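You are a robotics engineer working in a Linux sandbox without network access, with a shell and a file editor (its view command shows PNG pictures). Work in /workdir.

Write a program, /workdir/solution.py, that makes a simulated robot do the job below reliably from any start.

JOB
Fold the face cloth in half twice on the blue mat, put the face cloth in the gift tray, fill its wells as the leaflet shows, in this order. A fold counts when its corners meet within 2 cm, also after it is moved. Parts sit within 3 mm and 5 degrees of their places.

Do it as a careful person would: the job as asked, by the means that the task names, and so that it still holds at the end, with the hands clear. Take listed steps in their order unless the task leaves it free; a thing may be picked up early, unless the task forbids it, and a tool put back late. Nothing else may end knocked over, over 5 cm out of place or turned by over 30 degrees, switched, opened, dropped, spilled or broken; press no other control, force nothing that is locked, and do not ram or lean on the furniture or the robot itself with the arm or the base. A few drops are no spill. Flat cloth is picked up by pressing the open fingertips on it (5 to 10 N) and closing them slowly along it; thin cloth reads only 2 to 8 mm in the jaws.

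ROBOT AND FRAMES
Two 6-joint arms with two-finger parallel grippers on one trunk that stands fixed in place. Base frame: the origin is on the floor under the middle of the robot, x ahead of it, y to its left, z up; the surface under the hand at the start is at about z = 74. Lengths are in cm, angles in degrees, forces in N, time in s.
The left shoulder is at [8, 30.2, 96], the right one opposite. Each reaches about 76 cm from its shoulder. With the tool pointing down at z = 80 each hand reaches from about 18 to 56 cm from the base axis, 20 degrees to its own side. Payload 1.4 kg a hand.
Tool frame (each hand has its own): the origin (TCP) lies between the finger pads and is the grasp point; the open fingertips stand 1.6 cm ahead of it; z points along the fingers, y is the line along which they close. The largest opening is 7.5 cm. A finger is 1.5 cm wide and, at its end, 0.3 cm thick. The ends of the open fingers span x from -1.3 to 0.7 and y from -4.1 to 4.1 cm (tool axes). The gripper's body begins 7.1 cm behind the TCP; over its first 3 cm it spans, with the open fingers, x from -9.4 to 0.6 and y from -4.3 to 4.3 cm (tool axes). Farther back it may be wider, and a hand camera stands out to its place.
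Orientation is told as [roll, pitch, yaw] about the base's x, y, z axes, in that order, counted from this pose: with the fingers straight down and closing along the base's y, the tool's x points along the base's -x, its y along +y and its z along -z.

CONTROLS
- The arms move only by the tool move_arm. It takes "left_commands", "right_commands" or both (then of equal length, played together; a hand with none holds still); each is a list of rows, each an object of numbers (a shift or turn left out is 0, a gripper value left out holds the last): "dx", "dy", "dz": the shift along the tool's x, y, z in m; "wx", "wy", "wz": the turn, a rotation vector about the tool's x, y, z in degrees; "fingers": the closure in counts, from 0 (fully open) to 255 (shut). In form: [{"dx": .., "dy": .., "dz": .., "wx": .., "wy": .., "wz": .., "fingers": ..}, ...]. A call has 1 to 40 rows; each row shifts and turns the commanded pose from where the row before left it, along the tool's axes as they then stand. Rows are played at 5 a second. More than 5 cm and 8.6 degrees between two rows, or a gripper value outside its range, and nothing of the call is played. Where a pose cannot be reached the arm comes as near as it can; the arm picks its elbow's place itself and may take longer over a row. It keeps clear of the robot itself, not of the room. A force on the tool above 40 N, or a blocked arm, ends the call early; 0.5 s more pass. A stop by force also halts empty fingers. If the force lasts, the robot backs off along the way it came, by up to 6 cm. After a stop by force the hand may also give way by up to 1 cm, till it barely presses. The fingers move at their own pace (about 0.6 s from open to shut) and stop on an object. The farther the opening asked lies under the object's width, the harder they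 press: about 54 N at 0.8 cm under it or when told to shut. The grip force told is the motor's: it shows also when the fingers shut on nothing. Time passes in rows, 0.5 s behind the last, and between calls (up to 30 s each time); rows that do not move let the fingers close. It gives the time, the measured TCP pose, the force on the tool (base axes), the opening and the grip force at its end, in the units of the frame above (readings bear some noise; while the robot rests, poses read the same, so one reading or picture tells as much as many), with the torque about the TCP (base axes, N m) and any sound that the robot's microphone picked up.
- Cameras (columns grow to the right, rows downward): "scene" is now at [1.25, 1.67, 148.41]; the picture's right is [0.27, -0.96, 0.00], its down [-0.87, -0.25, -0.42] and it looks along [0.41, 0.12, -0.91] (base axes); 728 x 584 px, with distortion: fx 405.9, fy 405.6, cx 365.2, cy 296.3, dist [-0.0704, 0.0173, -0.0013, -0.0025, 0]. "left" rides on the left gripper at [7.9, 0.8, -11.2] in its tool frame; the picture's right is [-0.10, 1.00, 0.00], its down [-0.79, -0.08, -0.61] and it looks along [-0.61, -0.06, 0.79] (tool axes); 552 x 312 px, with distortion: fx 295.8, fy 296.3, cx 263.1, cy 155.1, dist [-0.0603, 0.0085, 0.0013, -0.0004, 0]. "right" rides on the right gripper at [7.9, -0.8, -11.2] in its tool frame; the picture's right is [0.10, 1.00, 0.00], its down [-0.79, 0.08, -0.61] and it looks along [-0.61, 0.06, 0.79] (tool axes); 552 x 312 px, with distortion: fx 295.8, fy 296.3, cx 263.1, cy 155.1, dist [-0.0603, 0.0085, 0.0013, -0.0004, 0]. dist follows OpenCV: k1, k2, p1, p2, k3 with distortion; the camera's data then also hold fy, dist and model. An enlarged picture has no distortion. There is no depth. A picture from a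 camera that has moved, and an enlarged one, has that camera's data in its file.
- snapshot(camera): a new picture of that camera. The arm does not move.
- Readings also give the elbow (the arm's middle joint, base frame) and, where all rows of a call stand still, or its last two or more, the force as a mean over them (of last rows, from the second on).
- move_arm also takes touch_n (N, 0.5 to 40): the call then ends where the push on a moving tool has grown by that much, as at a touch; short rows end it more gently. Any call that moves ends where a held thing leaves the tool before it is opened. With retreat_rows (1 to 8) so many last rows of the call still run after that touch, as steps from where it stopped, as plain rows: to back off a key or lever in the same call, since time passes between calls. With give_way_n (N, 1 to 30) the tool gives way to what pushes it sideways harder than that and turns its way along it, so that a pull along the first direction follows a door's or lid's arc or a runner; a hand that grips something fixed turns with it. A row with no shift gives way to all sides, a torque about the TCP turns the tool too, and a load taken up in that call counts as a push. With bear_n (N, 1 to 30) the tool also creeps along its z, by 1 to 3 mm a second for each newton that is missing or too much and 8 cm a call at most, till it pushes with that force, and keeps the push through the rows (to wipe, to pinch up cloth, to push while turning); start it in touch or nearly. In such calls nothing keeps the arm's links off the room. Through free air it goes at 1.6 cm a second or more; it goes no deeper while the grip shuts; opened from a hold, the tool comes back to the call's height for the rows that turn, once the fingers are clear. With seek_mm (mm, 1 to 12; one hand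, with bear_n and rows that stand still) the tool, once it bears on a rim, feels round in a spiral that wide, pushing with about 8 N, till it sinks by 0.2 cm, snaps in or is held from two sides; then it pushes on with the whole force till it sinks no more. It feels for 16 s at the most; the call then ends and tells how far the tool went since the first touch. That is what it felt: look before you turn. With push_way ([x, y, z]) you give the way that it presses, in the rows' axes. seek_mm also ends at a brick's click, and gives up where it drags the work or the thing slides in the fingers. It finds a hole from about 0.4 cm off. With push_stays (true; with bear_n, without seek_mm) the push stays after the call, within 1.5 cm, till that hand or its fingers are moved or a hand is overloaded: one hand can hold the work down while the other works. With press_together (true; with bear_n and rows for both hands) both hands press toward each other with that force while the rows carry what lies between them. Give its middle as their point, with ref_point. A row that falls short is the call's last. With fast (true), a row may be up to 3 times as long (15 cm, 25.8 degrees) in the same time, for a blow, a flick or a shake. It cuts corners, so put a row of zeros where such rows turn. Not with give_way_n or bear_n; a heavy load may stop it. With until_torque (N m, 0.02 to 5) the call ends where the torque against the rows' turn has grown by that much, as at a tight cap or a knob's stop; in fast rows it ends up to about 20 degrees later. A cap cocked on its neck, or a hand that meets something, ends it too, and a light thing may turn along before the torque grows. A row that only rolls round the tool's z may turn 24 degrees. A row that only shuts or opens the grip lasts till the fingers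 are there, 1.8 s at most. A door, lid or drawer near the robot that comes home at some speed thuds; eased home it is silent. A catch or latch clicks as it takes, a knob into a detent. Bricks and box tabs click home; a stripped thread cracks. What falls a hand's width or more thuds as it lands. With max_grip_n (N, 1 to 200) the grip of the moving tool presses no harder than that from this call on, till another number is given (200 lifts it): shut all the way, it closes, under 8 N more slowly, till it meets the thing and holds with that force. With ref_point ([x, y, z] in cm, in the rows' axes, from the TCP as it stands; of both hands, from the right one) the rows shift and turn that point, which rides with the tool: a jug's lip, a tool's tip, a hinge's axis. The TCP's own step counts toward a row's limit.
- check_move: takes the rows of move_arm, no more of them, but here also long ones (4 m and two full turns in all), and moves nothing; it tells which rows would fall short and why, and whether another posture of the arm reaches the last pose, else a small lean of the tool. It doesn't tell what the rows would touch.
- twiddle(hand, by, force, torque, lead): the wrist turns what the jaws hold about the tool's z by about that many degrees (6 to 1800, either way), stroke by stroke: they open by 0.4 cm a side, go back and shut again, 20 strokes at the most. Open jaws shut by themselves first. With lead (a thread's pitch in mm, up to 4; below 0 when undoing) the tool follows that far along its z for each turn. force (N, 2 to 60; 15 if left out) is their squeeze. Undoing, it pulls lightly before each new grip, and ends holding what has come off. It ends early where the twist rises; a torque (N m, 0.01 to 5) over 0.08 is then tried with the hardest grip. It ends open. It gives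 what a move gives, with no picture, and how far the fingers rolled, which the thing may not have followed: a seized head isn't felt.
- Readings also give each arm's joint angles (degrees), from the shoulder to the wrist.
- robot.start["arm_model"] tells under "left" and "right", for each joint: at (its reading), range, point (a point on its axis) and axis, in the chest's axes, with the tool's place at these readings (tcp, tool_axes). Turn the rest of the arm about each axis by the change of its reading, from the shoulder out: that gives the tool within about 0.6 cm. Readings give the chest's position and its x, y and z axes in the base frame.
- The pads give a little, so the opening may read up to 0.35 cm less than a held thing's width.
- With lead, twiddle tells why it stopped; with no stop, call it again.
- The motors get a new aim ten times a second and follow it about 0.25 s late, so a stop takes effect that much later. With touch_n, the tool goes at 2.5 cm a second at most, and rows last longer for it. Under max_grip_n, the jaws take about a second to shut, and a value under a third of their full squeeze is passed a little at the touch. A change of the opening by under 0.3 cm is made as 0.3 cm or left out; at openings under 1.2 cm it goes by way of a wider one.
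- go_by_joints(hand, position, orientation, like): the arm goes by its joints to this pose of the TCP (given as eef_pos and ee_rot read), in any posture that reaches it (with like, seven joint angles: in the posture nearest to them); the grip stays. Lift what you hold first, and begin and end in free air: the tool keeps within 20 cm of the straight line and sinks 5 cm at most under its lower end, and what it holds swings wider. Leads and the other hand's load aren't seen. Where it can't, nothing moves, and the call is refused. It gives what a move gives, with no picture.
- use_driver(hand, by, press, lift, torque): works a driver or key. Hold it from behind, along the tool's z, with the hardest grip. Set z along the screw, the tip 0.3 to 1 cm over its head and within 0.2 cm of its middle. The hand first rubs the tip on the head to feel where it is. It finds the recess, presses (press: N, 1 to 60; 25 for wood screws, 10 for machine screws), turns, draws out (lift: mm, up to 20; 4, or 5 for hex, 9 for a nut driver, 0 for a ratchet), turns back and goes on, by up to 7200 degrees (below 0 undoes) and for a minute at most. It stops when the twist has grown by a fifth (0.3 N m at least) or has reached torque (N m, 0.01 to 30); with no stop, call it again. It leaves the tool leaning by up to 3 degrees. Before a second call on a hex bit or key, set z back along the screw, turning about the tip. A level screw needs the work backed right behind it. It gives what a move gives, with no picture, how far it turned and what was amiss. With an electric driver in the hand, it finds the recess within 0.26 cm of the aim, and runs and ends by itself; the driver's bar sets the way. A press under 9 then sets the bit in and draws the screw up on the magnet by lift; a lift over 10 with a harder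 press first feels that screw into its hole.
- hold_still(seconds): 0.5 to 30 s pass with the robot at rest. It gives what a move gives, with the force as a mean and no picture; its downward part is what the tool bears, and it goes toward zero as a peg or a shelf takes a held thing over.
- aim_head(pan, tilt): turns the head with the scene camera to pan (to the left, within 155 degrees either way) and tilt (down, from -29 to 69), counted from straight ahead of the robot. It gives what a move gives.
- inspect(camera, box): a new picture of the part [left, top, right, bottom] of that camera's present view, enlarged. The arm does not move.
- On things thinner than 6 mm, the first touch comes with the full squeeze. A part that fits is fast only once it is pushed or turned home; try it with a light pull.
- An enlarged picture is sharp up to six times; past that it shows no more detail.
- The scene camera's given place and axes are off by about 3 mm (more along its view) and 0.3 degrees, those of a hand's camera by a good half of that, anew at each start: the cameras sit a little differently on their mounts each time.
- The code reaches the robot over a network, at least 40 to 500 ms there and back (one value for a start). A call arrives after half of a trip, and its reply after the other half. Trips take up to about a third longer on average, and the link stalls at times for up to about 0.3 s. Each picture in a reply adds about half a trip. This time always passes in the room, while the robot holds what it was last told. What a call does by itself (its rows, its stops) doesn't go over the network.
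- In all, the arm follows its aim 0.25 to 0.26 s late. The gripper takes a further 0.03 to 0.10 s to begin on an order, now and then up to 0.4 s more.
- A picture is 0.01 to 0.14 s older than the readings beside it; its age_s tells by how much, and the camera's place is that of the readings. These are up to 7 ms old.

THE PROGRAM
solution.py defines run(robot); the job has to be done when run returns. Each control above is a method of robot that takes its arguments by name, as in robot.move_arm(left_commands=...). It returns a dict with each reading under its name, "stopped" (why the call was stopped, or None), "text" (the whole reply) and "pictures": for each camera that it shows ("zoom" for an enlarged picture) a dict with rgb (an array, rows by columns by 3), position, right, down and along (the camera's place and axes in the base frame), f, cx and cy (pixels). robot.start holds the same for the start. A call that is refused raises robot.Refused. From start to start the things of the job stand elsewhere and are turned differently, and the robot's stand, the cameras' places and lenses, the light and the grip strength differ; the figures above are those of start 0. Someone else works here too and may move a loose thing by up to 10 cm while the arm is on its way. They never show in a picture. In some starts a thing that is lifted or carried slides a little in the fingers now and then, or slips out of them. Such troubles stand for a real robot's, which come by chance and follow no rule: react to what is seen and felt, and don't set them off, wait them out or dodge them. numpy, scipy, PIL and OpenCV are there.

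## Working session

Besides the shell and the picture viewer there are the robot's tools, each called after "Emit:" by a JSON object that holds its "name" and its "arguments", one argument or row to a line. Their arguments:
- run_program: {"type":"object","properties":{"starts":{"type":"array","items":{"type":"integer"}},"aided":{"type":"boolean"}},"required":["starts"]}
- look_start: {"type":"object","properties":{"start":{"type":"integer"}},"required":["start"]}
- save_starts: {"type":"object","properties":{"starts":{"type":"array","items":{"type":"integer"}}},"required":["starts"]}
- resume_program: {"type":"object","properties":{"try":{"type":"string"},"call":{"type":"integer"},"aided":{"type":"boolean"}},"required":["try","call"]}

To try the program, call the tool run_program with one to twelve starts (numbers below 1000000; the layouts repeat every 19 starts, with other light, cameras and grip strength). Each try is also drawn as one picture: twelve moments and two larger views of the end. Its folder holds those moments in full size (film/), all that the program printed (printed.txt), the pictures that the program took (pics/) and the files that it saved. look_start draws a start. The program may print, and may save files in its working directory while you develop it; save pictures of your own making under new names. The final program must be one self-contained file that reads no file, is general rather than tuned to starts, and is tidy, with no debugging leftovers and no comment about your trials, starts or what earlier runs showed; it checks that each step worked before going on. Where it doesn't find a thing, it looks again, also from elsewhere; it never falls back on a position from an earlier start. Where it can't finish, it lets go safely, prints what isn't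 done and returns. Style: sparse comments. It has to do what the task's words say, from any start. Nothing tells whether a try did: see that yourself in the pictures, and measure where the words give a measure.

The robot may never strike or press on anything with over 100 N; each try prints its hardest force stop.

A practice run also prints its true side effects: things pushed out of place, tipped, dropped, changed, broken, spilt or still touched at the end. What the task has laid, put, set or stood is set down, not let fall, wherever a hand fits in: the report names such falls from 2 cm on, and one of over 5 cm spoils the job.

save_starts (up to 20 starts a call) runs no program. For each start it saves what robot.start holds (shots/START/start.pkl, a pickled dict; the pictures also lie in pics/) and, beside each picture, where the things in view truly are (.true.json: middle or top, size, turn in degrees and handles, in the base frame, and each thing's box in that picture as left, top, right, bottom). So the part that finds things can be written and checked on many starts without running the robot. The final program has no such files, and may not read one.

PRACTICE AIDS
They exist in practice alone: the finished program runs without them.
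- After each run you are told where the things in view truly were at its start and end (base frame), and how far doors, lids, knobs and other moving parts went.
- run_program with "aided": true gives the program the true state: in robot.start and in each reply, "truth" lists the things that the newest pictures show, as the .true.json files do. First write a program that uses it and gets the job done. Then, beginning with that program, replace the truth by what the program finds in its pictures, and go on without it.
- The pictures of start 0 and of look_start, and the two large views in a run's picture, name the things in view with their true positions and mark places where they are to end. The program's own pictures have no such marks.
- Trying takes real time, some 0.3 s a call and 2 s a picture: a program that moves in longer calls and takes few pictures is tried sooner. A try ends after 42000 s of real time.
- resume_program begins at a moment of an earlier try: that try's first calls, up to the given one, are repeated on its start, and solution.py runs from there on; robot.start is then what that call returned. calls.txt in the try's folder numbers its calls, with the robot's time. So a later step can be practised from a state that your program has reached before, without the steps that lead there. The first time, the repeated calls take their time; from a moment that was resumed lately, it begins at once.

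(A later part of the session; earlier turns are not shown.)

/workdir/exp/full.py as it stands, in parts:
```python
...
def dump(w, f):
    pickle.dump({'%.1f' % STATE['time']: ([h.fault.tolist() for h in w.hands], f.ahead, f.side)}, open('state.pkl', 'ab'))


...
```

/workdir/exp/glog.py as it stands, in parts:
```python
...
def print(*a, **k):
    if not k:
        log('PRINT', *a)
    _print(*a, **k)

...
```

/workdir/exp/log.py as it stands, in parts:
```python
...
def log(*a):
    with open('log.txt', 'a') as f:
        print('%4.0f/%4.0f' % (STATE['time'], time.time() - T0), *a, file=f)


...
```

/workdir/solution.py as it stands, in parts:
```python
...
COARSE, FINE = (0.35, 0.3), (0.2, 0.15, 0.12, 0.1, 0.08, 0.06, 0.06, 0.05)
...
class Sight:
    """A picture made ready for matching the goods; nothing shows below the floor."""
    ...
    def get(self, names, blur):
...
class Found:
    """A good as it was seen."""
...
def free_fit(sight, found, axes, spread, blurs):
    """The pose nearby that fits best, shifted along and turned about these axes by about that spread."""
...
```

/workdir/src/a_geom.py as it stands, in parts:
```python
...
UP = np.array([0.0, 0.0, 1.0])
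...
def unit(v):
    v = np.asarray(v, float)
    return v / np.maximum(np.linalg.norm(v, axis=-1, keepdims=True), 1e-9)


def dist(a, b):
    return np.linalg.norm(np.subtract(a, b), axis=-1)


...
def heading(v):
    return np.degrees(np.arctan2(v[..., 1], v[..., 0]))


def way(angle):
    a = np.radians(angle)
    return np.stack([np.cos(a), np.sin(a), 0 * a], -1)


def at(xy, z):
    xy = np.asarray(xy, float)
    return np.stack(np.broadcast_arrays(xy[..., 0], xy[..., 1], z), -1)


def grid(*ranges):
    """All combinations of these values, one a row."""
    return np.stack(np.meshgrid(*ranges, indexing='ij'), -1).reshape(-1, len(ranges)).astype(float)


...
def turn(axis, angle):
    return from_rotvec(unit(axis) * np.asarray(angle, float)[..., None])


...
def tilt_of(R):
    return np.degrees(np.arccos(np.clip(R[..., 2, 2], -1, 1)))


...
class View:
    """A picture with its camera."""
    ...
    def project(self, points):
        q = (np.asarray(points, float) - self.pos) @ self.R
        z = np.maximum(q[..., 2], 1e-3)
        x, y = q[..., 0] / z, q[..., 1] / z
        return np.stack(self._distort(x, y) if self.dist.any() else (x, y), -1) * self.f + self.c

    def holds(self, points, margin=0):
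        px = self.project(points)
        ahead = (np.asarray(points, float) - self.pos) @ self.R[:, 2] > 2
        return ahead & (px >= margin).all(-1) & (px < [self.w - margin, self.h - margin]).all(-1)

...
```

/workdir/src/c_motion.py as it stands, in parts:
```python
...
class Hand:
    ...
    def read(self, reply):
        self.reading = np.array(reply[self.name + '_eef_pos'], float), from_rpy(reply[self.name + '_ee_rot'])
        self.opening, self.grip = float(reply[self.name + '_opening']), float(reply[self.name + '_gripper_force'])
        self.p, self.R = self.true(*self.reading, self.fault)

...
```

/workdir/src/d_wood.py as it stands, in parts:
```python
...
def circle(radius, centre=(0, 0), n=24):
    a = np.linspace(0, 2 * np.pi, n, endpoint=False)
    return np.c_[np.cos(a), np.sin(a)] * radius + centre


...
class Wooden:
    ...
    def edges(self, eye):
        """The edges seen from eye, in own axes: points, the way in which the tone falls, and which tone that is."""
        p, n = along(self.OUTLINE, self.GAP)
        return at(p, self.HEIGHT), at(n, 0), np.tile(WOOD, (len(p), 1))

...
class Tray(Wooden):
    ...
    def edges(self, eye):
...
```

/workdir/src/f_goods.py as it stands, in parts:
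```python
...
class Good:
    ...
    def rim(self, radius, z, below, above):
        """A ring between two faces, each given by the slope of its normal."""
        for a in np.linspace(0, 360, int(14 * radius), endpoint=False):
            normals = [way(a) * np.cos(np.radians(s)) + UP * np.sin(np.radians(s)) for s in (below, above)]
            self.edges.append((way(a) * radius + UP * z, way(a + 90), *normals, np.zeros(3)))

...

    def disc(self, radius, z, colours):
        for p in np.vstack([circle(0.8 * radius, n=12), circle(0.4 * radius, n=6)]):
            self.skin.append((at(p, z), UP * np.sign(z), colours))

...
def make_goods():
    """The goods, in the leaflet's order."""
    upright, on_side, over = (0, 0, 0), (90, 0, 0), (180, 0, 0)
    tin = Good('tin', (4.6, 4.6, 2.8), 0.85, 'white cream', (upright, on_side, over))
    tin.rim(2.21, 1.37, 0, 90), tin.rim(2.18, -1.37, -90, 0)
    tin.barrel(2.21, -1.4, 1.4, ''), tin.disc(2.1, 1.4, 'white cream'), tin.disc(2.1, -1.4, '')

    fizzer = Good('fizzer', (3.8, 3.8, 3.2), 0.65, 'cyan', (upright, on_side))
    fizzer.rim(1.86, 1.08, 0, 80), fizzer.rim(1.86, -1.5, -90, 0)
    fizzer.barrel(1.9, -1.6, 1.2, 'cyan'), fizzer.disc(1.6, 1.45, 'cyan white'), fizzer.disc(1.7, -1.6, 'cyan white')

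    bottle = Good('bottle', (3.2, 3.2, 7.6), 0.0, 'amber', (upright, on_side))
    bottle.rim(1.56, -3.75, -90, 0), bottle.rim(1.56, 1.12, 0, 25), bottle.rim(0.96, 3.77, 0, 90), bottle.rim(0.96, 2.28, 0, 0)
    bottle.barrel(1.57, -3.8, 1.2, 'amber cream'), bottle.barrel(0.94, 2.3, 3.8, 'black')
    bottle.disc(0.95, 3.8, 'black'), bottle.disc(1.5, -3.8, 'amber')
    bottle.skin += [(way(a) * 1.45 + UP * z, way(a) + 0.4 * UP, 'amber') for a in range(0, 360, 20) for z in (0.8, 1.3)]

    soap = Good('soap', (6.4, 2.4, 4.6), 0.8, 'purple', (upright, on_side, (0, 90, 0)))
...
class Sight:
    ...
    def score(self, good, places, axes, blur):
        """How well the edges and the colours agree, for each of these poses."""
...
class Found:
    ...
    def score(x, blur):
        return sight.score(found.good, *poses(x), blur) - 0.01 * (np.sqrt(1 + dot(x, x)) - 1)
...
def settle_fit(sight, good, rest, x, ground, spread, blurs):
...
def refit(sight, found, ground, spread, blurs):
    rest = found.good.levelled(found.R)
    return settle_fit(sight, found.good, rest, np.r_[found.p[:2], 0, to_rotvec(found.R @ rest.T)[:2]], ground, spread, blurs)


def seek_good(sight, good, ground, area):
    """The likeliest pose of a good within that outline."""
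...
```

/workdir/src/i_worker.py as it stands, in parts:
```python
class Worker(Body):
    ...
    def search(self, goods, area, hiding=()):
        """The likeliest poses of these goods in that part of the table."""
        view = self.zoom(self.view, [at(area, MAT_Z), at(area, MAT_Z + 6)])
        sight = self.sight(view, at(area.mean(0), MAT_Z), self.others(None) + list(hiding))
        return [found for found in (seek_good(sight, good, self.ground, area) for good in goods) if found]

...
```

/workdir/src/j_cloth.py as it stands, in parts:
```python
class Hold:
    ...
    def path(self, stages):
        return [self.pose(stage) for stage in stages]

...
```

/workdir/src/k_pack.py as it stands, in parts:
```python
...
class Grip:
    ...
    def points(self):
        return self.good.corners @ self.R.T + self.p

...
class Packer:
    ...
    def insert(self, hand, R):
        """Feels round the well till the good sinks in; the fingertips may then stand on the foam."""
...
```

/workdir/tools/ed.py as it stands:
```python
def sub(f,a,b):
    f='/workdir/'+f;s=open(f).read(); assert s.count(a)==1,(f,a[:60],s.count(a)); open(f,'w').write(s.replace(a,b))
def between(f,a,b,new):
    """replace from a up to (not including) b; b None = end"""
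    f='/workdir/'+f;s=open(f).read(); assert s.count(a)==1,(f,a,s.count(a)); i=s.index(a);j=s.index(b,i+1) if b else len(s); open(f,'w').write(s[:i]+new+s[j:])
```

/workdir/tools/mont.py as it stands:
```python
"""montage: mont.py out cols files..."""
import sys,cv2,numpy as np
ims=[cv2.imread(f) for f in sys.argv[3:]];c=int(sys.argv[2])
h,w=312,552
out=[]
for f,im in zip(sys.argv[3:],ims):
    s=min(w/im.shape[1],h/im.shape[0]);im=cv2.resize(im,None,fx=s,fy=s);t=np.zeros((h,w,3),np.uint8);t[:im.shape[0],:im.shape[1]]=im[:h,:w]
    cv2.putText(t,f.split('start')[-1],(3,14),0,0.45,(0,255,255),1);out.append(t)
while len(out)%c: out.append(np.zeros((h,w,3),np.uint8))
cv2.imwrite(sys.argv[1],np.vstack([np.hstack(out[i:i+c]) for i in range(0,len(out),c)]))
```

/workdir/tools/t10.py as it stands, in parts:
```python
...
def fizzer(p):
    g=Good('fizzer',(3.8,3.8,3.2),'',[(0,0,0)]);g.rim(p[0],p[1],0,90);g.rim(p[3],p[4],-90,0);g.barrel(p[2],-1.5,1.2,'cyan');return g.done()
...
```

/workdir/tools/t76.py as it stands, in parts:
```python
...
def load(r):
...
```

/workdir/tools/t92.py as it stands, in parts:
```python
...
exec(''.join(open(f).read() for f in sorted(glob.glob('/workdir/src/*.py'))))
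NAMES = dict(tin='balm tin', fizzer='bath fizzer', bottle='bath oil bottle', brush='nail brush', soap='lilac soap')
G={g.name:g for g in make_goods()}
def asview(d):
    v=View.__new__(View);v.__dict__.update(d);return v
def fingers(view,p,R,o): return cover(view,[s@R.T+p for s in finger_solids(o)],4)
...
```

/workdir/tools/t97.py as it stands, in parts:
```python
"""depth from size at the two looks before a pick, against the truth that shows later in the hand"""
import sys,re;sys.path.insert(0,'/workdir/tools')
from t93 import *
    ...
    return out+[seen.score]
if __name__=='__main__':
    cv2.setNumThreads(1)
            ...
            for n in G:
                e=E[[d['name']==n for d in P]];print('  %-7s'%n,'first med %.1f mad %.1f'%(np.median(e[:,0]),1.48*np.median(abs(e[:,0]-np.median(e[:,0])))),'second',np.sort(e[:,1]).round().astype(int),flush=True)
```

View /workdir/pics/a.png

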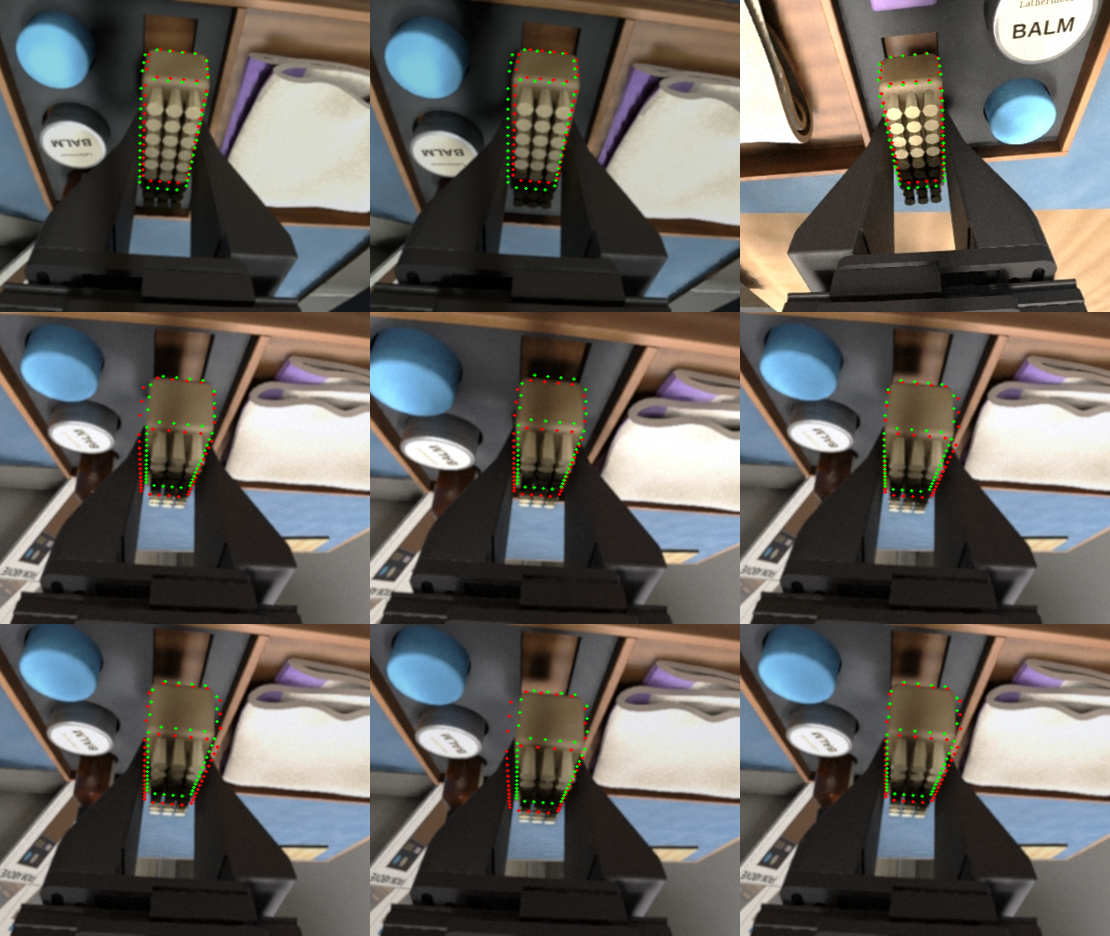

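```bash
cd /workdir && cat > tools/t99.py <<'EOF'
"""the chain pick, pick, feel, feel; horizontal error along the view at the well"""
import sys;sys.path.insert(0,'/workdir/tools')
from t97 import *
BY={d['file']:d for d in D}
def picked(d):
    seen=Found(G[d['name']],*d['a']['before']);start=seen.p
    for look,reach,deep,blurs in ((d['a'],0.7,0.6,COARSE),(d['b'],0.2,0.25,())):
        view=asview(look['view']);s=Sight(view,look['mat'],start,fingers(view,look['p'],look['R'],look['o']),faint=0.1)
        ray=unit(seen.p-view.pos);ac=unit(np.cross(ray,look['R'][:,0]));A=np.c_[np.cross(ac,ray),ac,ray]
        seen=free_fit(s,seen,A,np.array([reach,reach,deep,1.5,1.5,1.5]),blurs+FINE)
    return d['b']['R'].T@(seen.p-d['true'])*[1,0,1]
def job2(x):
    d,err,k=x;f=BY[d['file']];n=int(re.search(r'/g(\d+)',d['file'])[1]);looks=[f]+[BY[m] for m in [d['file'].replace('g%03d'%n,'g%03d'%(n+2))] if m in BY]
    p=f['R'].T@(f['true']-f['p'])*[1,0,1]+f['R'].T@(f['before'][0]-f['p'])*[0,1,0]+err;R=f['R'].T@f['before'][1]
    for l in looks if k else ():
        view=asview(l['view']);held=Found(G[d['name']],l['p']+l['R']@p,l['R']@R)
        s=Sight(view,l['mat'],held.p,fingers(view,l['p'],l['R'],l['o']),faint=0.1)
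        ray=unit(held.p-view.pos);ac=l['R'][:,1];A=np.c_[-UP if k[0] else np.cross(ac,ray),ac,ray]
        seen=free_fit(s,held,A,np.array([k[1],0.08,k[2],0.2,0.4,0.3]),FINE);p,R=l['R'].T@(seen.p-l['p']),l['R'].T@seen.R
    l=looks[-1];e=l['p']+l['R']@p-l['true']
    return 10*e@unit(at(-l['R'][:2,0],0))
if __name__=='__main__':
    cv2.setNumThreads(1)
    with Pool(2) as pool:
        if 'new' in sys.argv: pickle.dump(pool.map(picked,P),open('/workdir/data/picked.pkl','wb'))
        errs=pickle.load(open('/workdir/data/picked.pkl','rb'))
        for k in eval(sys.argv[1]):
            print(k);E=np.array(pool.map(job2,[(d,e,k) for d,e in zip(P,errs)]))
            for n in G:
                e=E[[d['name']==n for d in P]];print('  %-7s'%n,'med %.1f'%np.median(e),np.sort(e).round().astype(int),flush=True)
EOF
time OMP_NUM_THREADS=1 python3 tools/t99.py "[(),(0,0.2,0.4),(0,0.2,0.15),(1,0.25,0.15),(1,0.2,0.08)]" new
```

```text
()
  tin     med -0.5 [-5 -5 -3 -2 -2 -2 -2 -2 -2 -2 -1 -1  0  0  0  0  1  1  2  3  3  3  6 10]
  fizzer  med 0.6 [-2 -2 -2 -1 -1 -1 -1 -1  0  0  0  0  0  1  1  1  1  1  1  1  1  1  2  2  2  2  2  3  3  5  5]
  bottle  med 3.0 [-1 -1  0  2  2  3  3  3  3  3  3  3  3  3  4  4  4  5  6  7  7  8]
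  brush   med 0.4 [-2 -1 -1 -1  0  0  0  0  0  0  0  0  0  0  0  0  1  1  1  1  1  1  1  1  1  1  1  2  4]
  soap    med 0.3 [-2 -2 -2 -1 -1 -1 -1  0  0  0  0  1  1  1  2  2  2  3  4]
(0, 0.2, 0.4)
  tin     med 1.8 [-2 -1  0  1  1  1  1  1  2  2  2  2  2  2  2  2  2  2  2  2  3  3  3  5]
  fizzer  med 0.2 [-5 -3 -3 -2 -1 -1 -1 -1 -1 -1  0  0  0  0  0  0  0  0  0  0  0  1  1  1  1  1  1  2  2  2 14]
  bottle  med 0.7 [-1 -1 -1  0  0  0  0  0  0  1  1  1  1  1  1  2  2  2  2  2  2  2]
  brush   med 1.4 [-6 -6 -4 -3 -2 -2 -2 -1  0  0  1  1  1  1  1  1  1  2  2  2  2  2  2  2  2  2  2  3  4]
  soap    med 1.3 [-1  0  0  0  0  0  1  1  1  1  2  2  2  2  2  2  3  3  3]
(0, 0.2, 0.15)
  tin     med 1.6 [-1 -1  0  1  1  1  1  1  1  1  2  2  2  2  2  2  2  2  2  2  2  3  3  4]
  fizzer  med 0.1 [-4 -4 -2 -1 -1 -1 -1 -1 -1 -1  0  0  0  0  0  0  0  0  0  0  1  1  1  1  1  1  1  2  2  2  2]
  bottle  med 1.2 [-1 -1  0  0  0  0  0  1  1  1  1  1  1  1  2  2  2  2  2  2  2  2]
  brush   med 1.2 [-4 -3 -2 -2 -2 -2 -1 -1  0  0  0  1  1  1  1  1  1  1  1  2  2  2  2  2  2  2  2  2  2]
  soap    med 1.4 [-1  0  0  0  0  0  1  1  1  1  2  2  2  2  2  2  3  3  3]
(1, 0.25, 0.15)
  tin     med 1.6 [-1 -1  1  1  1  1  1  1  1  1  1  2  2  2  2  2  2  2  2  2  2  3  3  4]
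  fizzer  med 0.2 [-4 -4 -2 -1 -1 -1 -1 -1 -1 -1  0  0  0  0  0  0  0  0  0  0  1  1  1  1  1  1  2  2  2  2  2]
  bottle  med 1.0 [-1 -1  0  0  0  0  0  1  1  1  1  1  1  1  1  2  2  2  2  2  2  2]
  brush   med 1.3 [-6 -6 -4 -3 -2 -2 -2  0  0  1  1  1  1  1  1  1  1  1  2  2  2  2  2  2  2  2  2  3  4]
  soap    med 1.6 [-1  0  0  0  0  0  1  1  1  2  2  2  2  2  2  2  3  3  3]
(1, 0.2, 0.08)
  tin     med 1.3 [-1 -1  0  0  1  1  1  1  1  1  1  1  1  1  1  1  2  2  2  2  2  3  3  3]
  fizzer  med 0.3 [-2 -2 -2 -1 -1 -1 -1 -1  0  0  0  0  0  0  0  0  1  1  1  1  1  1  1  1  1  2  2  2  2  2  3]
  bottle  med 1.5 [-1 -1  0  0  0  0  0  1  1  1  2  2  2  2  2  2  2  2  3  3  3  3]
  brush   med 0.9 [-3 -3 -2 -2 -2 -1 -1  0  0  0  0  1  1  1  1  1  1  1  1  1  1  1  2  2  2  2  2  2  2]
  soap    med 1.3 [-1  0  0  0  0  0  0  0  1  1  1  2  2  2  2  2  3  3  3]
real	5m37.925s
user	10m38.737s
sys	0m10.525s
```

```bash
cd /workdir && cat tools/t72.py; for r in data/r038_{266,278,279,280}; do python3 tools/t72.py $r | cut -c1-170 | head -16; done
```

```text
"""insertions: aim error and depth of each try"""
import sys,re
for r in sys.argv[1:]:
    L=open('/workdir/'+r+'/log.txt').read().split('\n');out=[];cur=None
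    for k,l in enumerate(L):
        if ' feel d' in l: fs=re.search(r' s(\d\.\d+)',l)[1]
        if ' well d' in l: cur=None
        m=re.search(r'AIM (\w+) (\w)\w+ lean (\S+) w (\S+) \[(.*)\]',l)
        if m:
            h=re.search(r'try_well (\S+)',L[k+2]);e=','.join('%d'%float(x) for x in m[5].split())
            if cur is None: cur=['%s %s%s s%s'%(m[1][:3],m[2],m[3],fs)];out.append(cur)
            cur.append('(%s)%s'%(e,'%.1f'%float(h[1]) if h else '?'))
    print(r[-7:],' | '.join(' '.join(c) for c in out))
038_266 tin l30 s1.13 (-4,-1)-0.0 | fiz l40 s0.81 (2,0)1.1 (-2,1)0.0 | bot l20 s0.91 (-3,1)-0.2 | bru r20 s1.04 (1,1)0.4 | soa l30 s1.23 (-1,1)-0.1
038_278 tin l20 s0.93 (-5,1)0.6 (-7,1)0.5 (0,1)-0.4 | fiz r30 s1.22 (-18,-1)0.1 | fiz l40 s0.84 (2,-2)1.1 (-4,-1)0.2 | bot l20 s0.92 (-2,1)-0.1 | bru l20 s0.94 (0,3)1.2 (
038_279 tin r-10 s1.33 (-3,0)-0.3 | fiz r30 s1.06 (-22,0)-0.1 | fiz r-10 s1.35 (0,0)0.0 | bot r10 s1.15 (-1,1)0.1 | bru r10 s1.33 (1,0)0.5 | soa r10 s1.24 (2,1)0.2
038_280 tin r10 s1.10 (-2,0)0.0 | fiz r10 s1.29 (0,0)0.2 | bot l30 s0.76 (-1,3)-0.2 | bru r10 s1.08 (2,-1)0.5 | soa r10 s1.15 (1,0)0.1
```

```bash
cd /workdir && grep -h "PLAN fizzer" data/r0{26,29,31,38}_*/log.txt -H | grep -v " t[0-4] " | cut -c1-200 | head -30; grep -n "fizzer" data/r038_276/log.txt | grep -v "^[0-9]*: *[0-9.]* [0-9]*r" | cut -c1-180 | tail -22
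```

```text
data/r026_59/log.txt:1035/4279 PLAN fizzer [32.4 15.7 75.6] tilt 0 s1.02 [32.2 15.5 75.9] t91 y134.0 -> right yaw 60 lean 10 w3.8 fit 0.9 None
data/r026_59/log.txt:1196/5038 PLAN fizzer [29.6 10.1 75.6] tilt 0 s0.98 [29.3  9.7 75.8] t91 y149.0 -> right yaw 30 lean 10 w3.8 fit 1.0 None
data/r026_59/log.txt:1227/5130 PLAN fizzer [29.6 10.  75.6] tilt 0 s0.99 [29.3  9.6 75.8] t91 y149.0 -> right yaw 90 lean 10 w3.8 fit 1.0 None
data/r026_59/log.txt:1258/5230 PLAN fizzer [29.8 10.  75.6] tilt 0 s0.98 [29.5  9.7 75.9] t91 y149.0 -> right yaw 60 lean 10 w3.8 fit 1.0 None
data/r026_60/log.txt: 312/1756 PLAN fizzer [33.6 61.3 76.1] tilt 18 s1.36 [33.1 61.  76.1] t20 y176.0 -> left yaw 90 lean 10 w3.8 fit 1.0 [35.5  9.  75.6]
data/r026_62/log.txt: 348/1922 PLAN fizzer [20.2 68.1 76. ] tilt 18 s1.34 [20.2 68.6 76.1] t19 y-158.0 -> left yaw 0 lean 10 w3.8 fit 1.0 [32.5 12.  75.6]
data/r029_88/log.txt: 370/1513 PLAN fizzer [32.2 68.6 76.2] tilt 22 s1.30 [31.9 69.5 76.1] t23 y-31.0 -> left yaw 0 lean 10 w3.8 fit 1.0 [34.  21.  75.6]
data/r031_140/log.txt: 318/1002 PLAN fizzer [46.4 60.1 76.1] tilt 18 s1.34 [46.6 59.9 76.1] t21 y124.0 -> left yaw 60 lean 20 w3.8 fit 0.9 [32.5  9.  75.6]
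data/r038_276/log.txt: 721/3096 PLAN fizzer [49.8 20.9 75.6] tilt 0 s1.15 [48.7 21.  75.9] t91 y-62.0 -> left yaw 0 lean 10 w3.8 fit 1.0 [34.5 21.  75.6]
data/r038_276/log.txt: 754/3157 PLAN fizzer [50.  20.7 75.6] tilt 0 s1.15 [49.  20.8 75.9] t91 y-63.0 -> left yaw 30 lean 30 w3.8 fit 1.0 [34.5 21.  75.6]
data/r038_276/log.txt: 793/3255 PLAN fizzer [33.5 20.7 75.9] tilt 90 s1.21 [32.6 20.8 75.9] t91 y-60.0 -> left yaw 29 lean -40 w3.8 fit 0.7 [37.5 21.  75.6]
data/r038_276/log.txt: 840/3365 PLAN fizzer [39.1 21.4 75.6] tilt 0 s1.36 [38.4 21.6 75.6] t180 y-15.0 -> right yaw 60 lean 40 w3.8 fit 1.0 None
data/r038_276/log.txt: 996/3983 PLAN fizzer [34.8 21.3 75.6] tilt 0 s1.35 [34.1 21.5 75.6] t180 y-19.0 -> right yaw 75 lean 30 w3.8 fit 1.0 None
data/r038_276/log.txt:1146/4573 PLAN fizzer [ 41.2 -39.8  75.6] tilt 0 s1.37 [ 40.7 -39.   75.6] t180 y-162.0 -> right yaw 0 lean -10 w3.8 fit 0.8 None
data/r038_278/log.txt: 362/1925 PLAN fizzer [31.2 69.4 76.2] tilt 23 s1.33 [31.9 69.5 76.1] t23 y-31.0 -> left yaw 15 lean 10 w3.8 fit 1.0 [33.5 21.  75.6]
data/r038_283/log.txt: 349/2056 PLAN fizzer [24.6 70.3 76.1] tilt 19 s1.33 [25.2 70.7 76.1] t23 y-118.0 -> left yaw 90 lean 20 w3.8 fit 1.0 [38.5 12.  75.6]
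data/r038_283/log.txt: 372/2125 PLAN fizzer [24.6 70.2 76.2] tilt 20 s1.32 [25.2 70.7 76.1] t23 y-118.0 -> left yaw 90 lean 40 w3.8 fit 1.0 [38.5 12.  75.6]
data/r038_283/log.txt: 393/2208 PLAN fizzer [24.6 70.2 76.2] tilt 20 s1.33 [25.2 70.7 76.1] t23 y-118.0 -> left yaw 90 lean 20 w3.8 fit 1.0 [38.5 12.  75.6]
data/r038_283/log.txt: 421/2280 PLAN fizzer [24.6 70.2 76.2] tilt 20 s1.32 [25.2 70.7 76.1] t23 y-118.0 -> left yaw 315 lean -20 w3.8 fit 0.9 [38.5 12.  75.6]
data/r038_283/log.txt: 453/2429 PLAN fizzer [24.6 70.3 76.2] tilt 20 s1.31 [25.2 70.7 76.1] t23 y-118.0 -> left yaw 90 lean 40 w3.8 fit 1.0 [38.5 12.  75.6]
data/r038_283/log.txt: 508/2576 PLAN fizzer [ 37.1 -19.5  75.9] tilt 89 s0.43 [25.2 70.7 76.1] t23 y-118.0 -> right yaw 66 lean 45 w3.8 fit 1.0 [41.5 12.  75.6]
data/r038_283/log.txt: 570/2743 PLAN fizzer [ 35.4 -19.6  75.6] tilt 0 s0.40 [25.2 70.7 76.1] t23 y-118.0 -> right yaw 75 lean 10 w3.8 fit 1.0 None
data/r038_283/log.txt: 621/2901 PLAN fizzer [ 36.6 -19.4  75.9] tilt 90 s0.41 [25.2 70.7 76.1] t23 y-118.0 -> right yaw 65 lean 45 w3.8 fit 1.0 [41.5 12.  75.6]
data/r038_283/log.txt: 680/3033 PLAN fizzer [ 35.3 -19.6  75.6] tilt 0 s0.41 [25.2 70.7 76.1] t23 y-118.0 -> right yaw 75 lean 30 w3.8 fit 1.0 None
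data/r038_283/log.txt: 731/3146 PLAN fizzer [ 40.4 -21.   75.6] tilt 0 s0.38 [25.2 70.7 76.1] t23 y-118.0 -> right yaw 75 lean -10 w3.8 fit 1.0 None
data/r038_283/log.txt: 782/3276 PLAN fizzer [ 29.8 -18.   75.6] tilt 0 s0.43 [25.2 70.7 76.1] t23 y-118.0 -> right yaw 75 lean 10 w3.8 fit 1.0 None
data/r038_283/log.txt: 835/3424 PLAN fizzer [ 36.4 -19.4  75.9] tilt 88 s0.39 [25.2 70.7 76.1] t23 y-118.0 -> right yaw -114 lean -45 w3.8 fit 0.9 [38.5 12.  75.6]
data/r038_283/log.txt: 893/3599 PLAN fizzer [ 37.2 -19.7  75.9] tilt 86 s0.51 [25.2 70.7 76.1] t23 y-118.0 -> right yaw -110 lean -40 w3.8 fit 1.0 [38.5 12.  75.6]
data/r038_283/log.txt: 949/3778 PLAN fizzer [ 35.5 -19.5  75.6] tilt 0 s0.37 [25.2 70.7 76.1] t23 y-118.0 -> right yaw 75 lean 30 w3.8 fit 1.0 None
693: 996/3983 PLAN fizzer [34.8 21.3 75.6] tilt 0 s1.35 [34.1 21.5 75.6] t180 y-19.0 -> right yaw 75 lean 30 w3.8 fit 1.0 None
716:1031/4082     AIM fizzer right lean 30 w 3.8 [-5.  3.]
721:1035/4098     AIM fizzer right lean 30 w 3.8 [-9.  2.]
729:1044/4135     AIM fizzer right lean 30 w 3.8 [-2.  2.]
734:1048/4153     AIM fizzer right lean 30 w 3.8 [-7.  4.]
742:1057/4187     AIM fizzer right lean 30 w 3.8 [-6. -0.]
750:1066/4225     AIM fizzer right lean 30 w 3.8 [-10.   2.]
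758:1075/4267     AIM fizzer right lean 30 w 3.8 [-9.  5.]
766:1084/4301     AIM fizzer right lean 30 w 3.8 [-9.  0.]
772:1090/4326     AIM fizzer right lean 30 w 3.8 [-5.  3.]
777:1094/4343     AIM fizzer right lean 30 w 3.8 [-4.  2.]
783:1100/4367     AIM fizzer right lean 30 w 3.8 [-0.  1.]
791:1110/4407     AIM fizzer right lean 30 w 3.8 [-10.   4.]
798:1117/4442     AIM fizzer right lean 30 w 3.8 [-12.   1.]
806:1126/4480     AIM fizzer right lean 30 w 3.8 [-0.  3.]
812:1132/4504     AIM fizzer right lean 30 w 3.8 [-1.  1.]
815:1135/4515 PRINT Trying again, as the fizzer did not go into its well.
828:1146/4573 PLAN fizzer [ 41.2 -39.8  75.6] tilt 0 s1.37 [ 40.7 -39.   75.6] t180 y-162.0 -> right yaw 0 lean -10 w3.8 fit 0.8 None
850:1177/4666     AIM fizzer right lean -10 w 3.8 [0. 1.]
857:1189/4706     seat fizzer in 1.35 (4.5) free 1.39 d[0 0 6] t3 [ 57.5 -12.5  76.1] t180 y-31.0 WELL[0 0]
858:1189/4706 PRINT Stopped, as the fizzer does not sit in its well. Not done: fizzer into its well, bottle into its well, brush into its well, soap into its well.
860:1189/4716 == end tin [ 2 -2] fizzer [0 0] bottle [43.  58.2 78.7] t0 y-131.0 brush [44.5 48.4 76.4] t10 y105.0 soap [49.2 65.7 77.2] t0 y178.0 [[38.5,8.4,76.2],[37.5,8.0,74.8],
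```

```bash
cd /workdir && cat > tools/t100.py <<'EOF'
import sys,glob;sys.path.insert(0,'/workdir/tools')
from t92 import *
ims=[];last=None
for f in sorted(glob.glob('/workdir/data/r038_276/g*.pkl')+glob.glob('/workdir/data/r026_59/g*.pkl')):
    d=pickle.load(open(f,'rb'))
    if d['name']!='fizzer': continue
    t=d['truth'].get('bath fizzer',{}).get('tilt',-1);key=(f[:20],round(t/90),f[-8:])
    if key==last or (t<45 and len([i for i in ims])>2 and 'seat' not in f): continue
    last=key;v=asview(d['view']);c=v.project(d['seen'][0]);r=int(v.f[0]*3.6/dist(v.pos,d['seen'][0]))
    im=cv2.resize(cv2.getRectSubPix(v.rgb,(2*r,2*r),(float(c[0]),float(c[1]))),(220,220),interpolation=cv2.INTER_CUBIC)
    cv2.putText(im,'%s t%d s'%(f[-16:-4],t),(2,12),0,0.42,(255,0,0),1);ims.append(im)
ims=ims[:20]
while len(ims)%5: ims.append(ims[0]*0)
cv2.imwrite('/workdir/pics/a.png',np.vstack([np.hstack(ims[i:i+5]) for i in range(0,len(ims),5)])[...,::-1])
EOF
python3 tools/t100.py
```

```text
(no output)
```

View /workdir/pics/a.png

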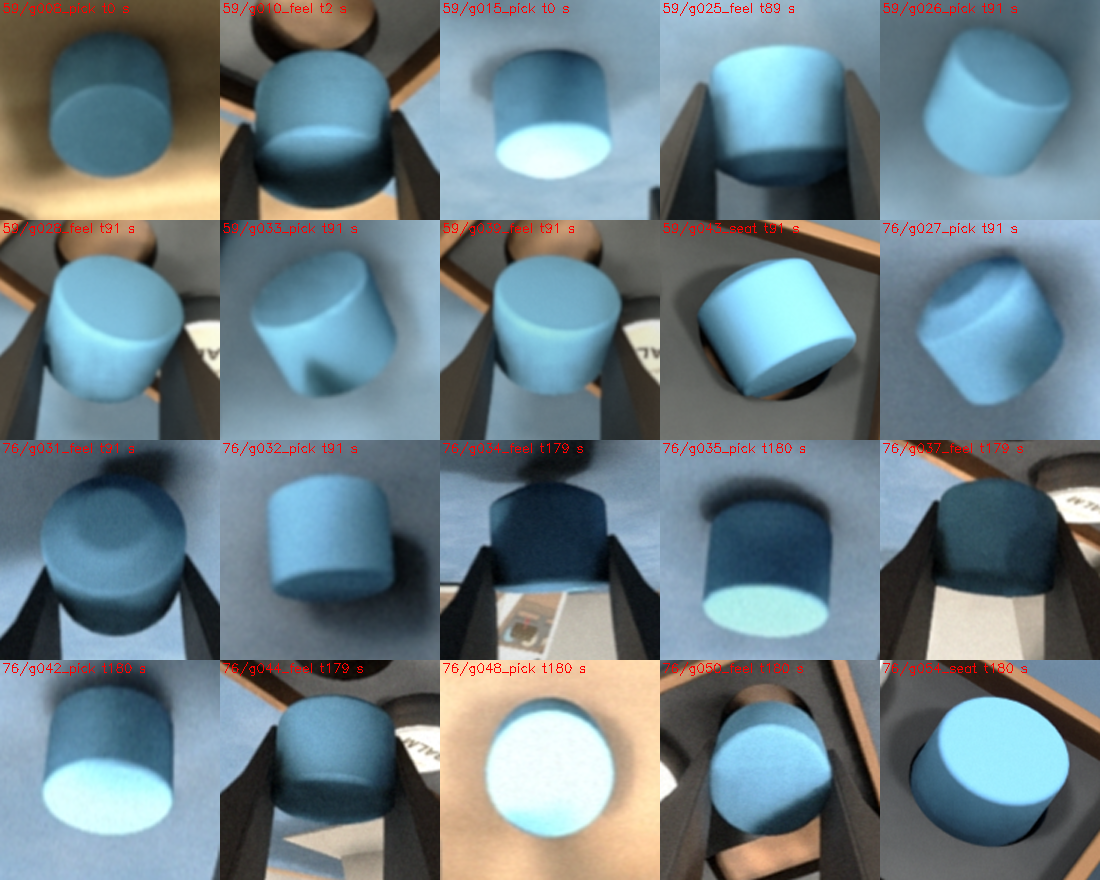

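```bash
cd /workdir && grep -n -A14 "def timed_pics" tools/lib.py; ls runs/038_start276/pics | wc -l; ls runs/026_start59/pics 2>/dev/null | wc -l; head -c 400 runs/038_start276/pics/$(ls runs/038_start276/pics | grep zoom.json | tail -1); echo; cat tools/fake.py | head -40; grep -n "class View" -A32 src/a_geom.py
```

```text
21:def timed_pics(r):
22-    """[(time, path)] of the pictures that a run took"""
23-    calls=[x.split() for x in open(f'/workdir/runs/{r}/calls.txt') if x[0].isdigit()]
24-    ts=[float(x[1]) for x in calls if x[3] in('inspect','snapshot')]
25-    fs=[f for f in sorted(glob.glob(f'/workdir/runs/{r}/pics/*.png'),key=lambda f:int(os.path.basename(f).split('_')[0])) if not os.path.basename(f).startswith('000')]
26-    return list(zip(ts,fs))
312
592
{"position": [2.29, -0.01, 149.18], "right": [-0.0005, -1.0, 0.0], "down": [-0.8483, 0.0005, -0.5295], "along": [0.5295, -0.0003, -0.8483], "f": 1527.5, "cx": 309.6, "cy": 246.6, "age_s": 0.044}
"""Offline stand-in: a Worker filled from a saved survey, with no robot behind it."""
import sys; sys.path.insert(0,'/workdir/tools')
exec(open('/workdir/tools/t9.py').read().split("if __name__")[0])
load('b_kin','c_motion','g_clothsee','h_room','i_worker','j_cloth','k_pack')
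class Robot:
    class Refused(Exception): pass
    def __init__(s,n): s.start=pickle.load(open(f'/workdir/shots/{n}/start.pkl','rb'));s.rows=0;s.calls=0
    def aim_head(s,**k): pass
    def move_arm(s,left_commands=None,right_commands=None,**k):
        s.calls+=1;s.rows+=len(left_commands or right_commands);out={'stopped':None}
        for r in (left_commands or [])+(right_commands or []):
            assert np.linalg.norm([r.get(k,0) for k in('dx','dy','dz')])<.05 and np.linalg.norm([r.get(k,0) for k in('wx','wy','wz')])<8.6,r
        for h in s.w.hands: out.update({h.name+'_eef_pos':h.order[0],h.name+'_ee_rot':to_rpy(h.order[1]),h.name+'_gripper_force':20,h.name+'_opening':max(h.width,.4)})
        return out
def worker(n):
    d=pickle.load(open(f'/workdir/data/survey{n}.pkl','rb'));r=Robot(n);w=r.w=Worker(r);w.d=d
    w.snap=lambda h=None:asview(d['scene'],View);w.park();w.find_mat()
    w.note_tray(Tray(d['wood'][0]));w.board=Board(d['wood'][1]);w.room.put('board',[w.board.box()]);w.ground=Ground(w.board,w.tray,False)
    F=pickle.load(open('/workdir/data/found%d.pkl'%n,'rb'))
    for g in w.goods: w.place(Found(g,*F[g.name][:3]))
    w.zoom=lambda *a:asview(d['face cloth'],View)
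    return w
def states(run):
    out={}
    with open(f'/workdir/runs/{run}/state.pkl','rb') as f:
        while True:
            try: out.update(pickle.load(f))
            except EOFError: return out
def hand_view(run,path):
    """a run's hand picture with its calibrated camera, and the hand"""
    name='left' if 'left' in path else 'right';start=Robot(0).start;h=Hand(name,start);v0=View(start['pictures'][name]);p,R=h.reading
    mount=R.T@(v0.pos-p),R.T@v0.R;v=View(pic(path));R=v.R@mount[1].T;p=v.pos-R@mount[0]
    h.fault=np.array(next(iter(states(run).values()))[0][name=='right']);v.pos,v.R=h.camera(mount,(p,R),h.fault);h.p,h.R=h.true(p,R,h.fault)
    return v,h
def run_mat(run):
    v=View(pic(timed_pics(run)[0][1]));return mat_colour(v,cover(v,[at(rectangle((18,35),(42,20)),MAT_Z)]))
82:class View:
83-    """A picture with its camera."""
84-
85-    def __init__(self, pic):
86-        self.rgb = pic['rgb']
87-        self.pos = np.array(pic['position'], float)
88-        u, _, vt = np.linalg.svd(np.array([pic['right'], pic['down'], pic['along']], float).T)
89-        self.R = u @ vt
90-        self.f = np.array([pic['f'], pic.get('fy', pic['f'])], float)
91-        self.c = np.array([pic['cx'], pic['cy']], float)
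92-        self.dist = np.array(pic.get('dist', np.zeros(5)), float)
93-        self.h, self.w = self.rgb.shape[:2]
94-
95-    def _distort(self, x, y):
96-        k1, k2, p1, p2, k3 = self.dist
97-        r2 = np.minimum(x * x + y * y, 2.0)
98-        k = 1 + r2 * (k1 + r2 * (k2 + r2 * k3))
99-        return (x * k + 2 * p1 * x * y + p2 * (r2 + 2 * x * x),
100-                y * k + p1 * (r2 + 2 * y * y) + 2 * p2 * x * y)
101-
102-    def project(self, points):
103-        q = (np.asarray(points, float) - self.pos) @ self.R
104-        z = np.maximum(q[..., 2], 1e-3)
105-        x, y = q[..., 0] / z, q[..., 1] / z
106-        return np.stack(self._distort(x, y) if self.dist.any() else (x, y), -1) * self.f + self.c
107-
108-    def holds(self, points, margin=0):
109-        px = self.project(points)
110-        ahead = (np.asarray(points, float) - self.pos) @ self.R[:, 2] > 2
111-        return ahead & (px >= margin).all(-1) & (px < [self.w - margin, self.h - margin]).all(-1)
112-
113-    def shifted(self, x):
114-        """The same picture, with the camera turned by x[:3] and shifted by x[3:]."""
```

```bash
cd /workdir && python3 - <<'EOF'
import sys;sys.path.insert(0,'tools')
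from ed import *
f='src/f_goods.py'
sub(f,'''    def disc(self, radius, z, colours):''','''    def cone(self, foot, top, low, high):
        """A shallow cone with a flat top; only its outline shows."""
        def normal(a):
            return unit(way(a) * (high - low) + UP * (foot - top))
        for a in range(0, 360, 12):
            self.edges.append((way(a) * top + UP * high, way(a + 90), normal(a), UP, np.ones(3)))
            for share in (0.3, 0.7):
                slope = way(a) * (top - foot) + UP * (high - low)
                self.edges.append((way(a) * foot + UP * low + share * slope, unit(slope), normal(a - 6), normal(a + 6), np.ones(3)))

    def disc(self, radius, z, colours):''')
sub(f,"0.65, 'cyan', (upright, on_side))","0.65, 'cyan', (upright, on_side, over))")
sub(f,"fizzer.rim(1.86, 1.08, 0, 80), fizzer.rim(1.86, -1.5, -90, 0)","fizzer.rim(1.86, 1.08, 0, 60), fizzer.rim(1.86, -1.5, -90, 0), fizzer.cone(1.8, 1.0, 1.15, 1.6)")
sub(f,"fizzer.disc(1.6, 1.45, 'cyan white')","fizzer.disc(1.5, 1.5, 'cyan white')")
EOF
cat > tools/t101.py <<'EOF'
"""the fizzer's poses in the close scene pictures"""
import sys,re,json;sys.path.insert(0,'/workdir/tools')
from t92 import *
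from PIL import Image
from multiprocessing import Pool
def timed_pics(r):
    calls=[x.split() for x in open(f'/workdir/runs/{r}/calls.txt') if x[0].isdigit()]
    ts=[float(x[1]) for x in calls if x[3] in('inspect','snapshot')]
    fs=[f for f in sorted(glob.glob(f'/workdir/runs/{r}/pics/*.png'),key=lambda f:int(os.path.basename(f).split('_')[0])) if not os.path.basename(f).startswith('000')]
    return list(zip(ts,fs))
def pic(f):
    d=json.load(open(f[:-4]+'.json'));d['rgb']=np.array(Image.open(f).convert('RGB'));return d
class Flat(Ground):
    def __init__(s): s.exact=s.least=s.most=np.zeros((1700,900),np.float32)
if 'new' in sys.argv:
    S=[]
    for r in glob.glob('/workdir/data/r0[23]*/log.txt'):
        run=r[15:-8].replace('_','_start')
        if not os.path.exists(f'/workdir/runs/{run}/calls.txt'): continue
        T=None
        for m in re.finditer(r' *(\d+)/\d+ PLAN fizzer \[(.*?)\] tilt (\d+) s(\S+) \[(.*?)\] t(\d+) y(\S+)',open(r).read()):
            p,q=np.array(m[2].split(),float),np.array(m[5].split(),float)
            if dist(p,q)>3 or q[2]>75.95 or 5<int(m[6])<80: continue
            T=T or timed_pics(run);fs=[f for t,f in T if t<int(m[1])+0.6 and 'zoom' in f]
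            if not fs: continue
            v=View(pic(fs[-1]))
            if v.holds(p) and v.f[0]>1500: S.append((run,m[1],v.__dict__,p,int(m[6]),float(m[7]),pickle.load(open(glob.glob(r[:-7]+'g*.pkl')[0],'rb'))['mat']))
    pickle.dump(S,open('/workdir/data/fizz.pkl','wb'))
S=pickle.load(open('/workdir/data/fizz.pkl','rb'))
def job(a):
    run,t,v,p,tilt,yaw,mat=a;g=G['fizzer'];s=Sight(asview(v),mat,p,faint=float(sys.argv[1]));ground=Flat();out=[]
    best=seek_good(s,g,ground,circle(4,p[:2]));best=refit(s,best,ground,(0.2,0.2,3,6,6),FINE)
    for k,rest in enumerate(g.rests):
        st=np.arange(-1.8,1.9,0.3);x=grid(p[0]+st,p[1]+st,np.arange(0,360,15) if k==1 else [0],[0],[0])
        val=s.score(g,*ground.rest(g,rest,x)[:2],0.15);f=settle_fit(s,g,rest,x[val.argmax()],ground,(0.2,0.2,5,3,3),FINE);out.append('%.2f'%f.score)
        if k==1:
            o=max((refit(s,Found(g,f.p+f.R[:,2]*d,turn(UP,180)@f.R),ground,(0.15,0.15,3,3,3),FINE) for d in (0,-0.4)),key=lambda f:f.score);out.append('(%.0f; %.2f)'%(heading(f.R[:,2]),o.score))
    return '%s %s t%d y%.0f: %s -> t%.0f %.0f %.2f'%(run,t,tilt,yaw,' '.join(out),tilt_of(best.R),heading(best.R[:,2]),best.score)
cv2.setNumThreads(1)
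S.sort(key=lambda s:-s[4])
with Pool(2) as P: print('\n'.join(P.map(job,S[:24])))
EOF
time OMP_NUM_THREADS=1 python3 tools/t101.py 0.035 new
```

```text
multiprocessing.pool.RemoteTraceback: 
"""
Traceback (most recent call last):
  File "/workdir/tools/t101.py", line 32, in job
    best=seek_good(s,g,ground,circle(4,p[:2]));best=refit(s,best,ground,(0.2,0.2,3,6,6),FINE)
                                                    ~~~~~^^^^^^^^^^^^^^^^^^^^^^^^^^^^^^^^^^^^
  File "<string>", line 946, in refit
AttributeError: 'NoneType' object has no attribute 'good'
"""

The above exception was the direct cause of the following exception:

Traceback (most recent call last):
  File "/workdir/tools/t101.py", line 41, in <module>
    with Pool(2) as P: print('\n'.join(P.map(job,S[:24])))
                                       ~~~~~^^^^^^^^^^^^
AttributeError: 'NoneType' object has no attribute 'good'

real	0m9.262s
user	0m14.592s
sys	0m0.912s
```

```bash
cd /workdir && python3 - <<'EOF'
import sys;sys.path.insert(0,'tools')
from ed import *
sub('tools/t101.py',"best=seek_good(s,g,ground,circle(4,p[:2]));best=","best=seek_good(s,g,ground,circle(4,p[:2]))\n    if not best: return '%s %s none'%(run,t)\n    best=")
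EOF
time OMP_NUM_THREADS=1 python3 tools/t101.py 0.035; OMP_NUM_THREADS=1 python3 tools/t101.py 0.07 | head -14
```

```text
038_start276 754 t91 y-63: 1.16 1.12 (-152; 1.16) 1.10 -> t0 0 1.16
026_start59 1227 t91 y149: 0.96 1.21 (58; 1.02) 0.89 -> t90 -117 1.02
026_start60 331 t0 y-143: 1.36 1.08 (-120; 1.09) 1.30 -> t0 0 1.36
026_start59 879 t0 y101: 1.39 0.90 (-163; 0.91) 1.33 -> t0 0 1.39
026_start59 949 t0 y101: 1.38 0.91 (-158; 0.89) 1.32 -> t0 0 1.38
026_start59 985 t0 y101: 1.39 0.92 (-158; 0.90) 1.32 -> t0 0 1.39
031_start146 484 none
038_start276 754 t91 y-63: 1.04 1.03 (-151; 1.06) 0.98 -> t0 0 1.04
026_start59 1227 t91 y149: 0.83 1.13 (58; 0.90) 0.76 -> t90 -117 0.90
026_start60 331 t0 y-143: 1.32 1.06 (-120; 1.07) 1.28 -> t0 0 1.33
026_start59 879 t0 y101: 1.34 0.84 (-158; 0.82) 1.28 -> t0 0 1.34
026_start59 949 t0 y101: 1.34 0.84 (-159; 0.81) 1.27 -> t0 0 1.34
026_start59 985 t0 y101: 1.34 0.84 (-158; 0.81) 1.28 -> t0 0 1.34
031_start146 484 none
real	0m8.156s
user	0m13.569s
sys	0m0.888s
```

```bash
cd /workdir && python3 - <<'EOF'
import sys;sys.path.insert(0,'tools')
from ed import *
sub('tools/t101.py',"""            if not fs: continue
            v=View(pic(fs[-1]))
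            if v.holds(p) and v.f[0]>1500: S""","""            vs=[v for v in (View(pic(f)) for f in fs[-2:]+[f for t,f in T if t>int(m[1])+0.6 and 'zoom' in f][:1]) if v.holds(p,60) and v.f[0]>1500 and dist(v.project(p),(v.w/2,v.h/2))<90]
            for v in vs[-1:]: S""")
sub('tools/t101.py',"    return '%s %s t%d y","""    im=s.view.rgb.copy();c=s.view.project(p);eye=(s.view.pos-side.p)@side.R;a,b=(((eye-g.points)*n).sum(-1)>0 for n in (g.one,g.other));im=cv2.resize(im,None,fx=2,fy=2)
    for q in s.view.project(g.points[np.where(g.smooth,a^b,a|b)]@side.R.T+side.p): cv2.circle(im,tuple(np.round((q*2+.5)*8).astype(int)),8,(255,0,0),-1,cv2.LINE_AA,3)
    cv2.imwrite('/tmp/f%d_%s.png'%(tilt,t),cv2.getRectSubPix(im,(280,280),(float(2*c[0]),float(2*c[1])))[...,::-1])
    return '%s %s t%d y""")
sub('tools/t101.py',"        if k==1:\n","        if k==1:\n            side=f\n")
EOF
rm -f /tmp/f*.png; OMP_NUM_THREADS=1 python3 tools/t101.py 0.035 new; python3 tools/mont.py pics/a.png 4 /tmp/f9*.png /tmp/f180*.png
```

```text
038_start276 754 t91 y-63: 1.16 1.12 (-152; 1.16) 1.10 -> t0 0 1.16
026_start59 1227 t91 y149: 0.96 1.21 (58; 1.02) 0.89 -> t90 -117 1.02
026_start59 1258 t91 y149: 0.96 1.21 (58; 1.02) 0.89 -> t90 -117 1.02
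031_start140 355 t0 y124: 1.29 0.78 (10; 0.74) 1.23 -> t0 0 1.29
031_start143 318 t0 y69: 1.35 0.91 (32; 0.90) 1.28 -> t0 0 1.34
026_start59 879 t0 y101: 1.39 0.90 (-163; 0.91) 1.33 -> t0 0 1.39
026_start59 915 t0 y101: 1.38 0.92 (-158; 0.90) 1.32 -> t0 0 1.38
026_start59 949 t0 y101: 1.38 0.91 (-158; 0.89) 1.32 -> t0 0 1.38
026_start59 985 t0 y101: 1.39 0.92 (-158; 0.90) 1.32 -> t0 0 1.39
038_start279 439 t0 y171: 1.35 0.91 (14; 0.83) 1.28 -> t0 0 1.35[ WARN:0@0.014] global loadsave.cpp:275 findDecoder imread_('/tmp/f180*.png'): can't open/read file: check file path/integrity
Traceback (most recent call last):
  File "/workdir/tools/mont.py", line 7, in <module>
    s=min(w/im.shape[1],h/im.shape[0]);im=cv2.resize(im,None,fx=s,fy=s);t=np.zeros((h,w,3),np.uint8);t[:im.shape[0],:im.shape[1]]=im[:h,:w]
            ^^^^^^^^
AttributeError: 'NoneType' object has no attribute 'shape'
```

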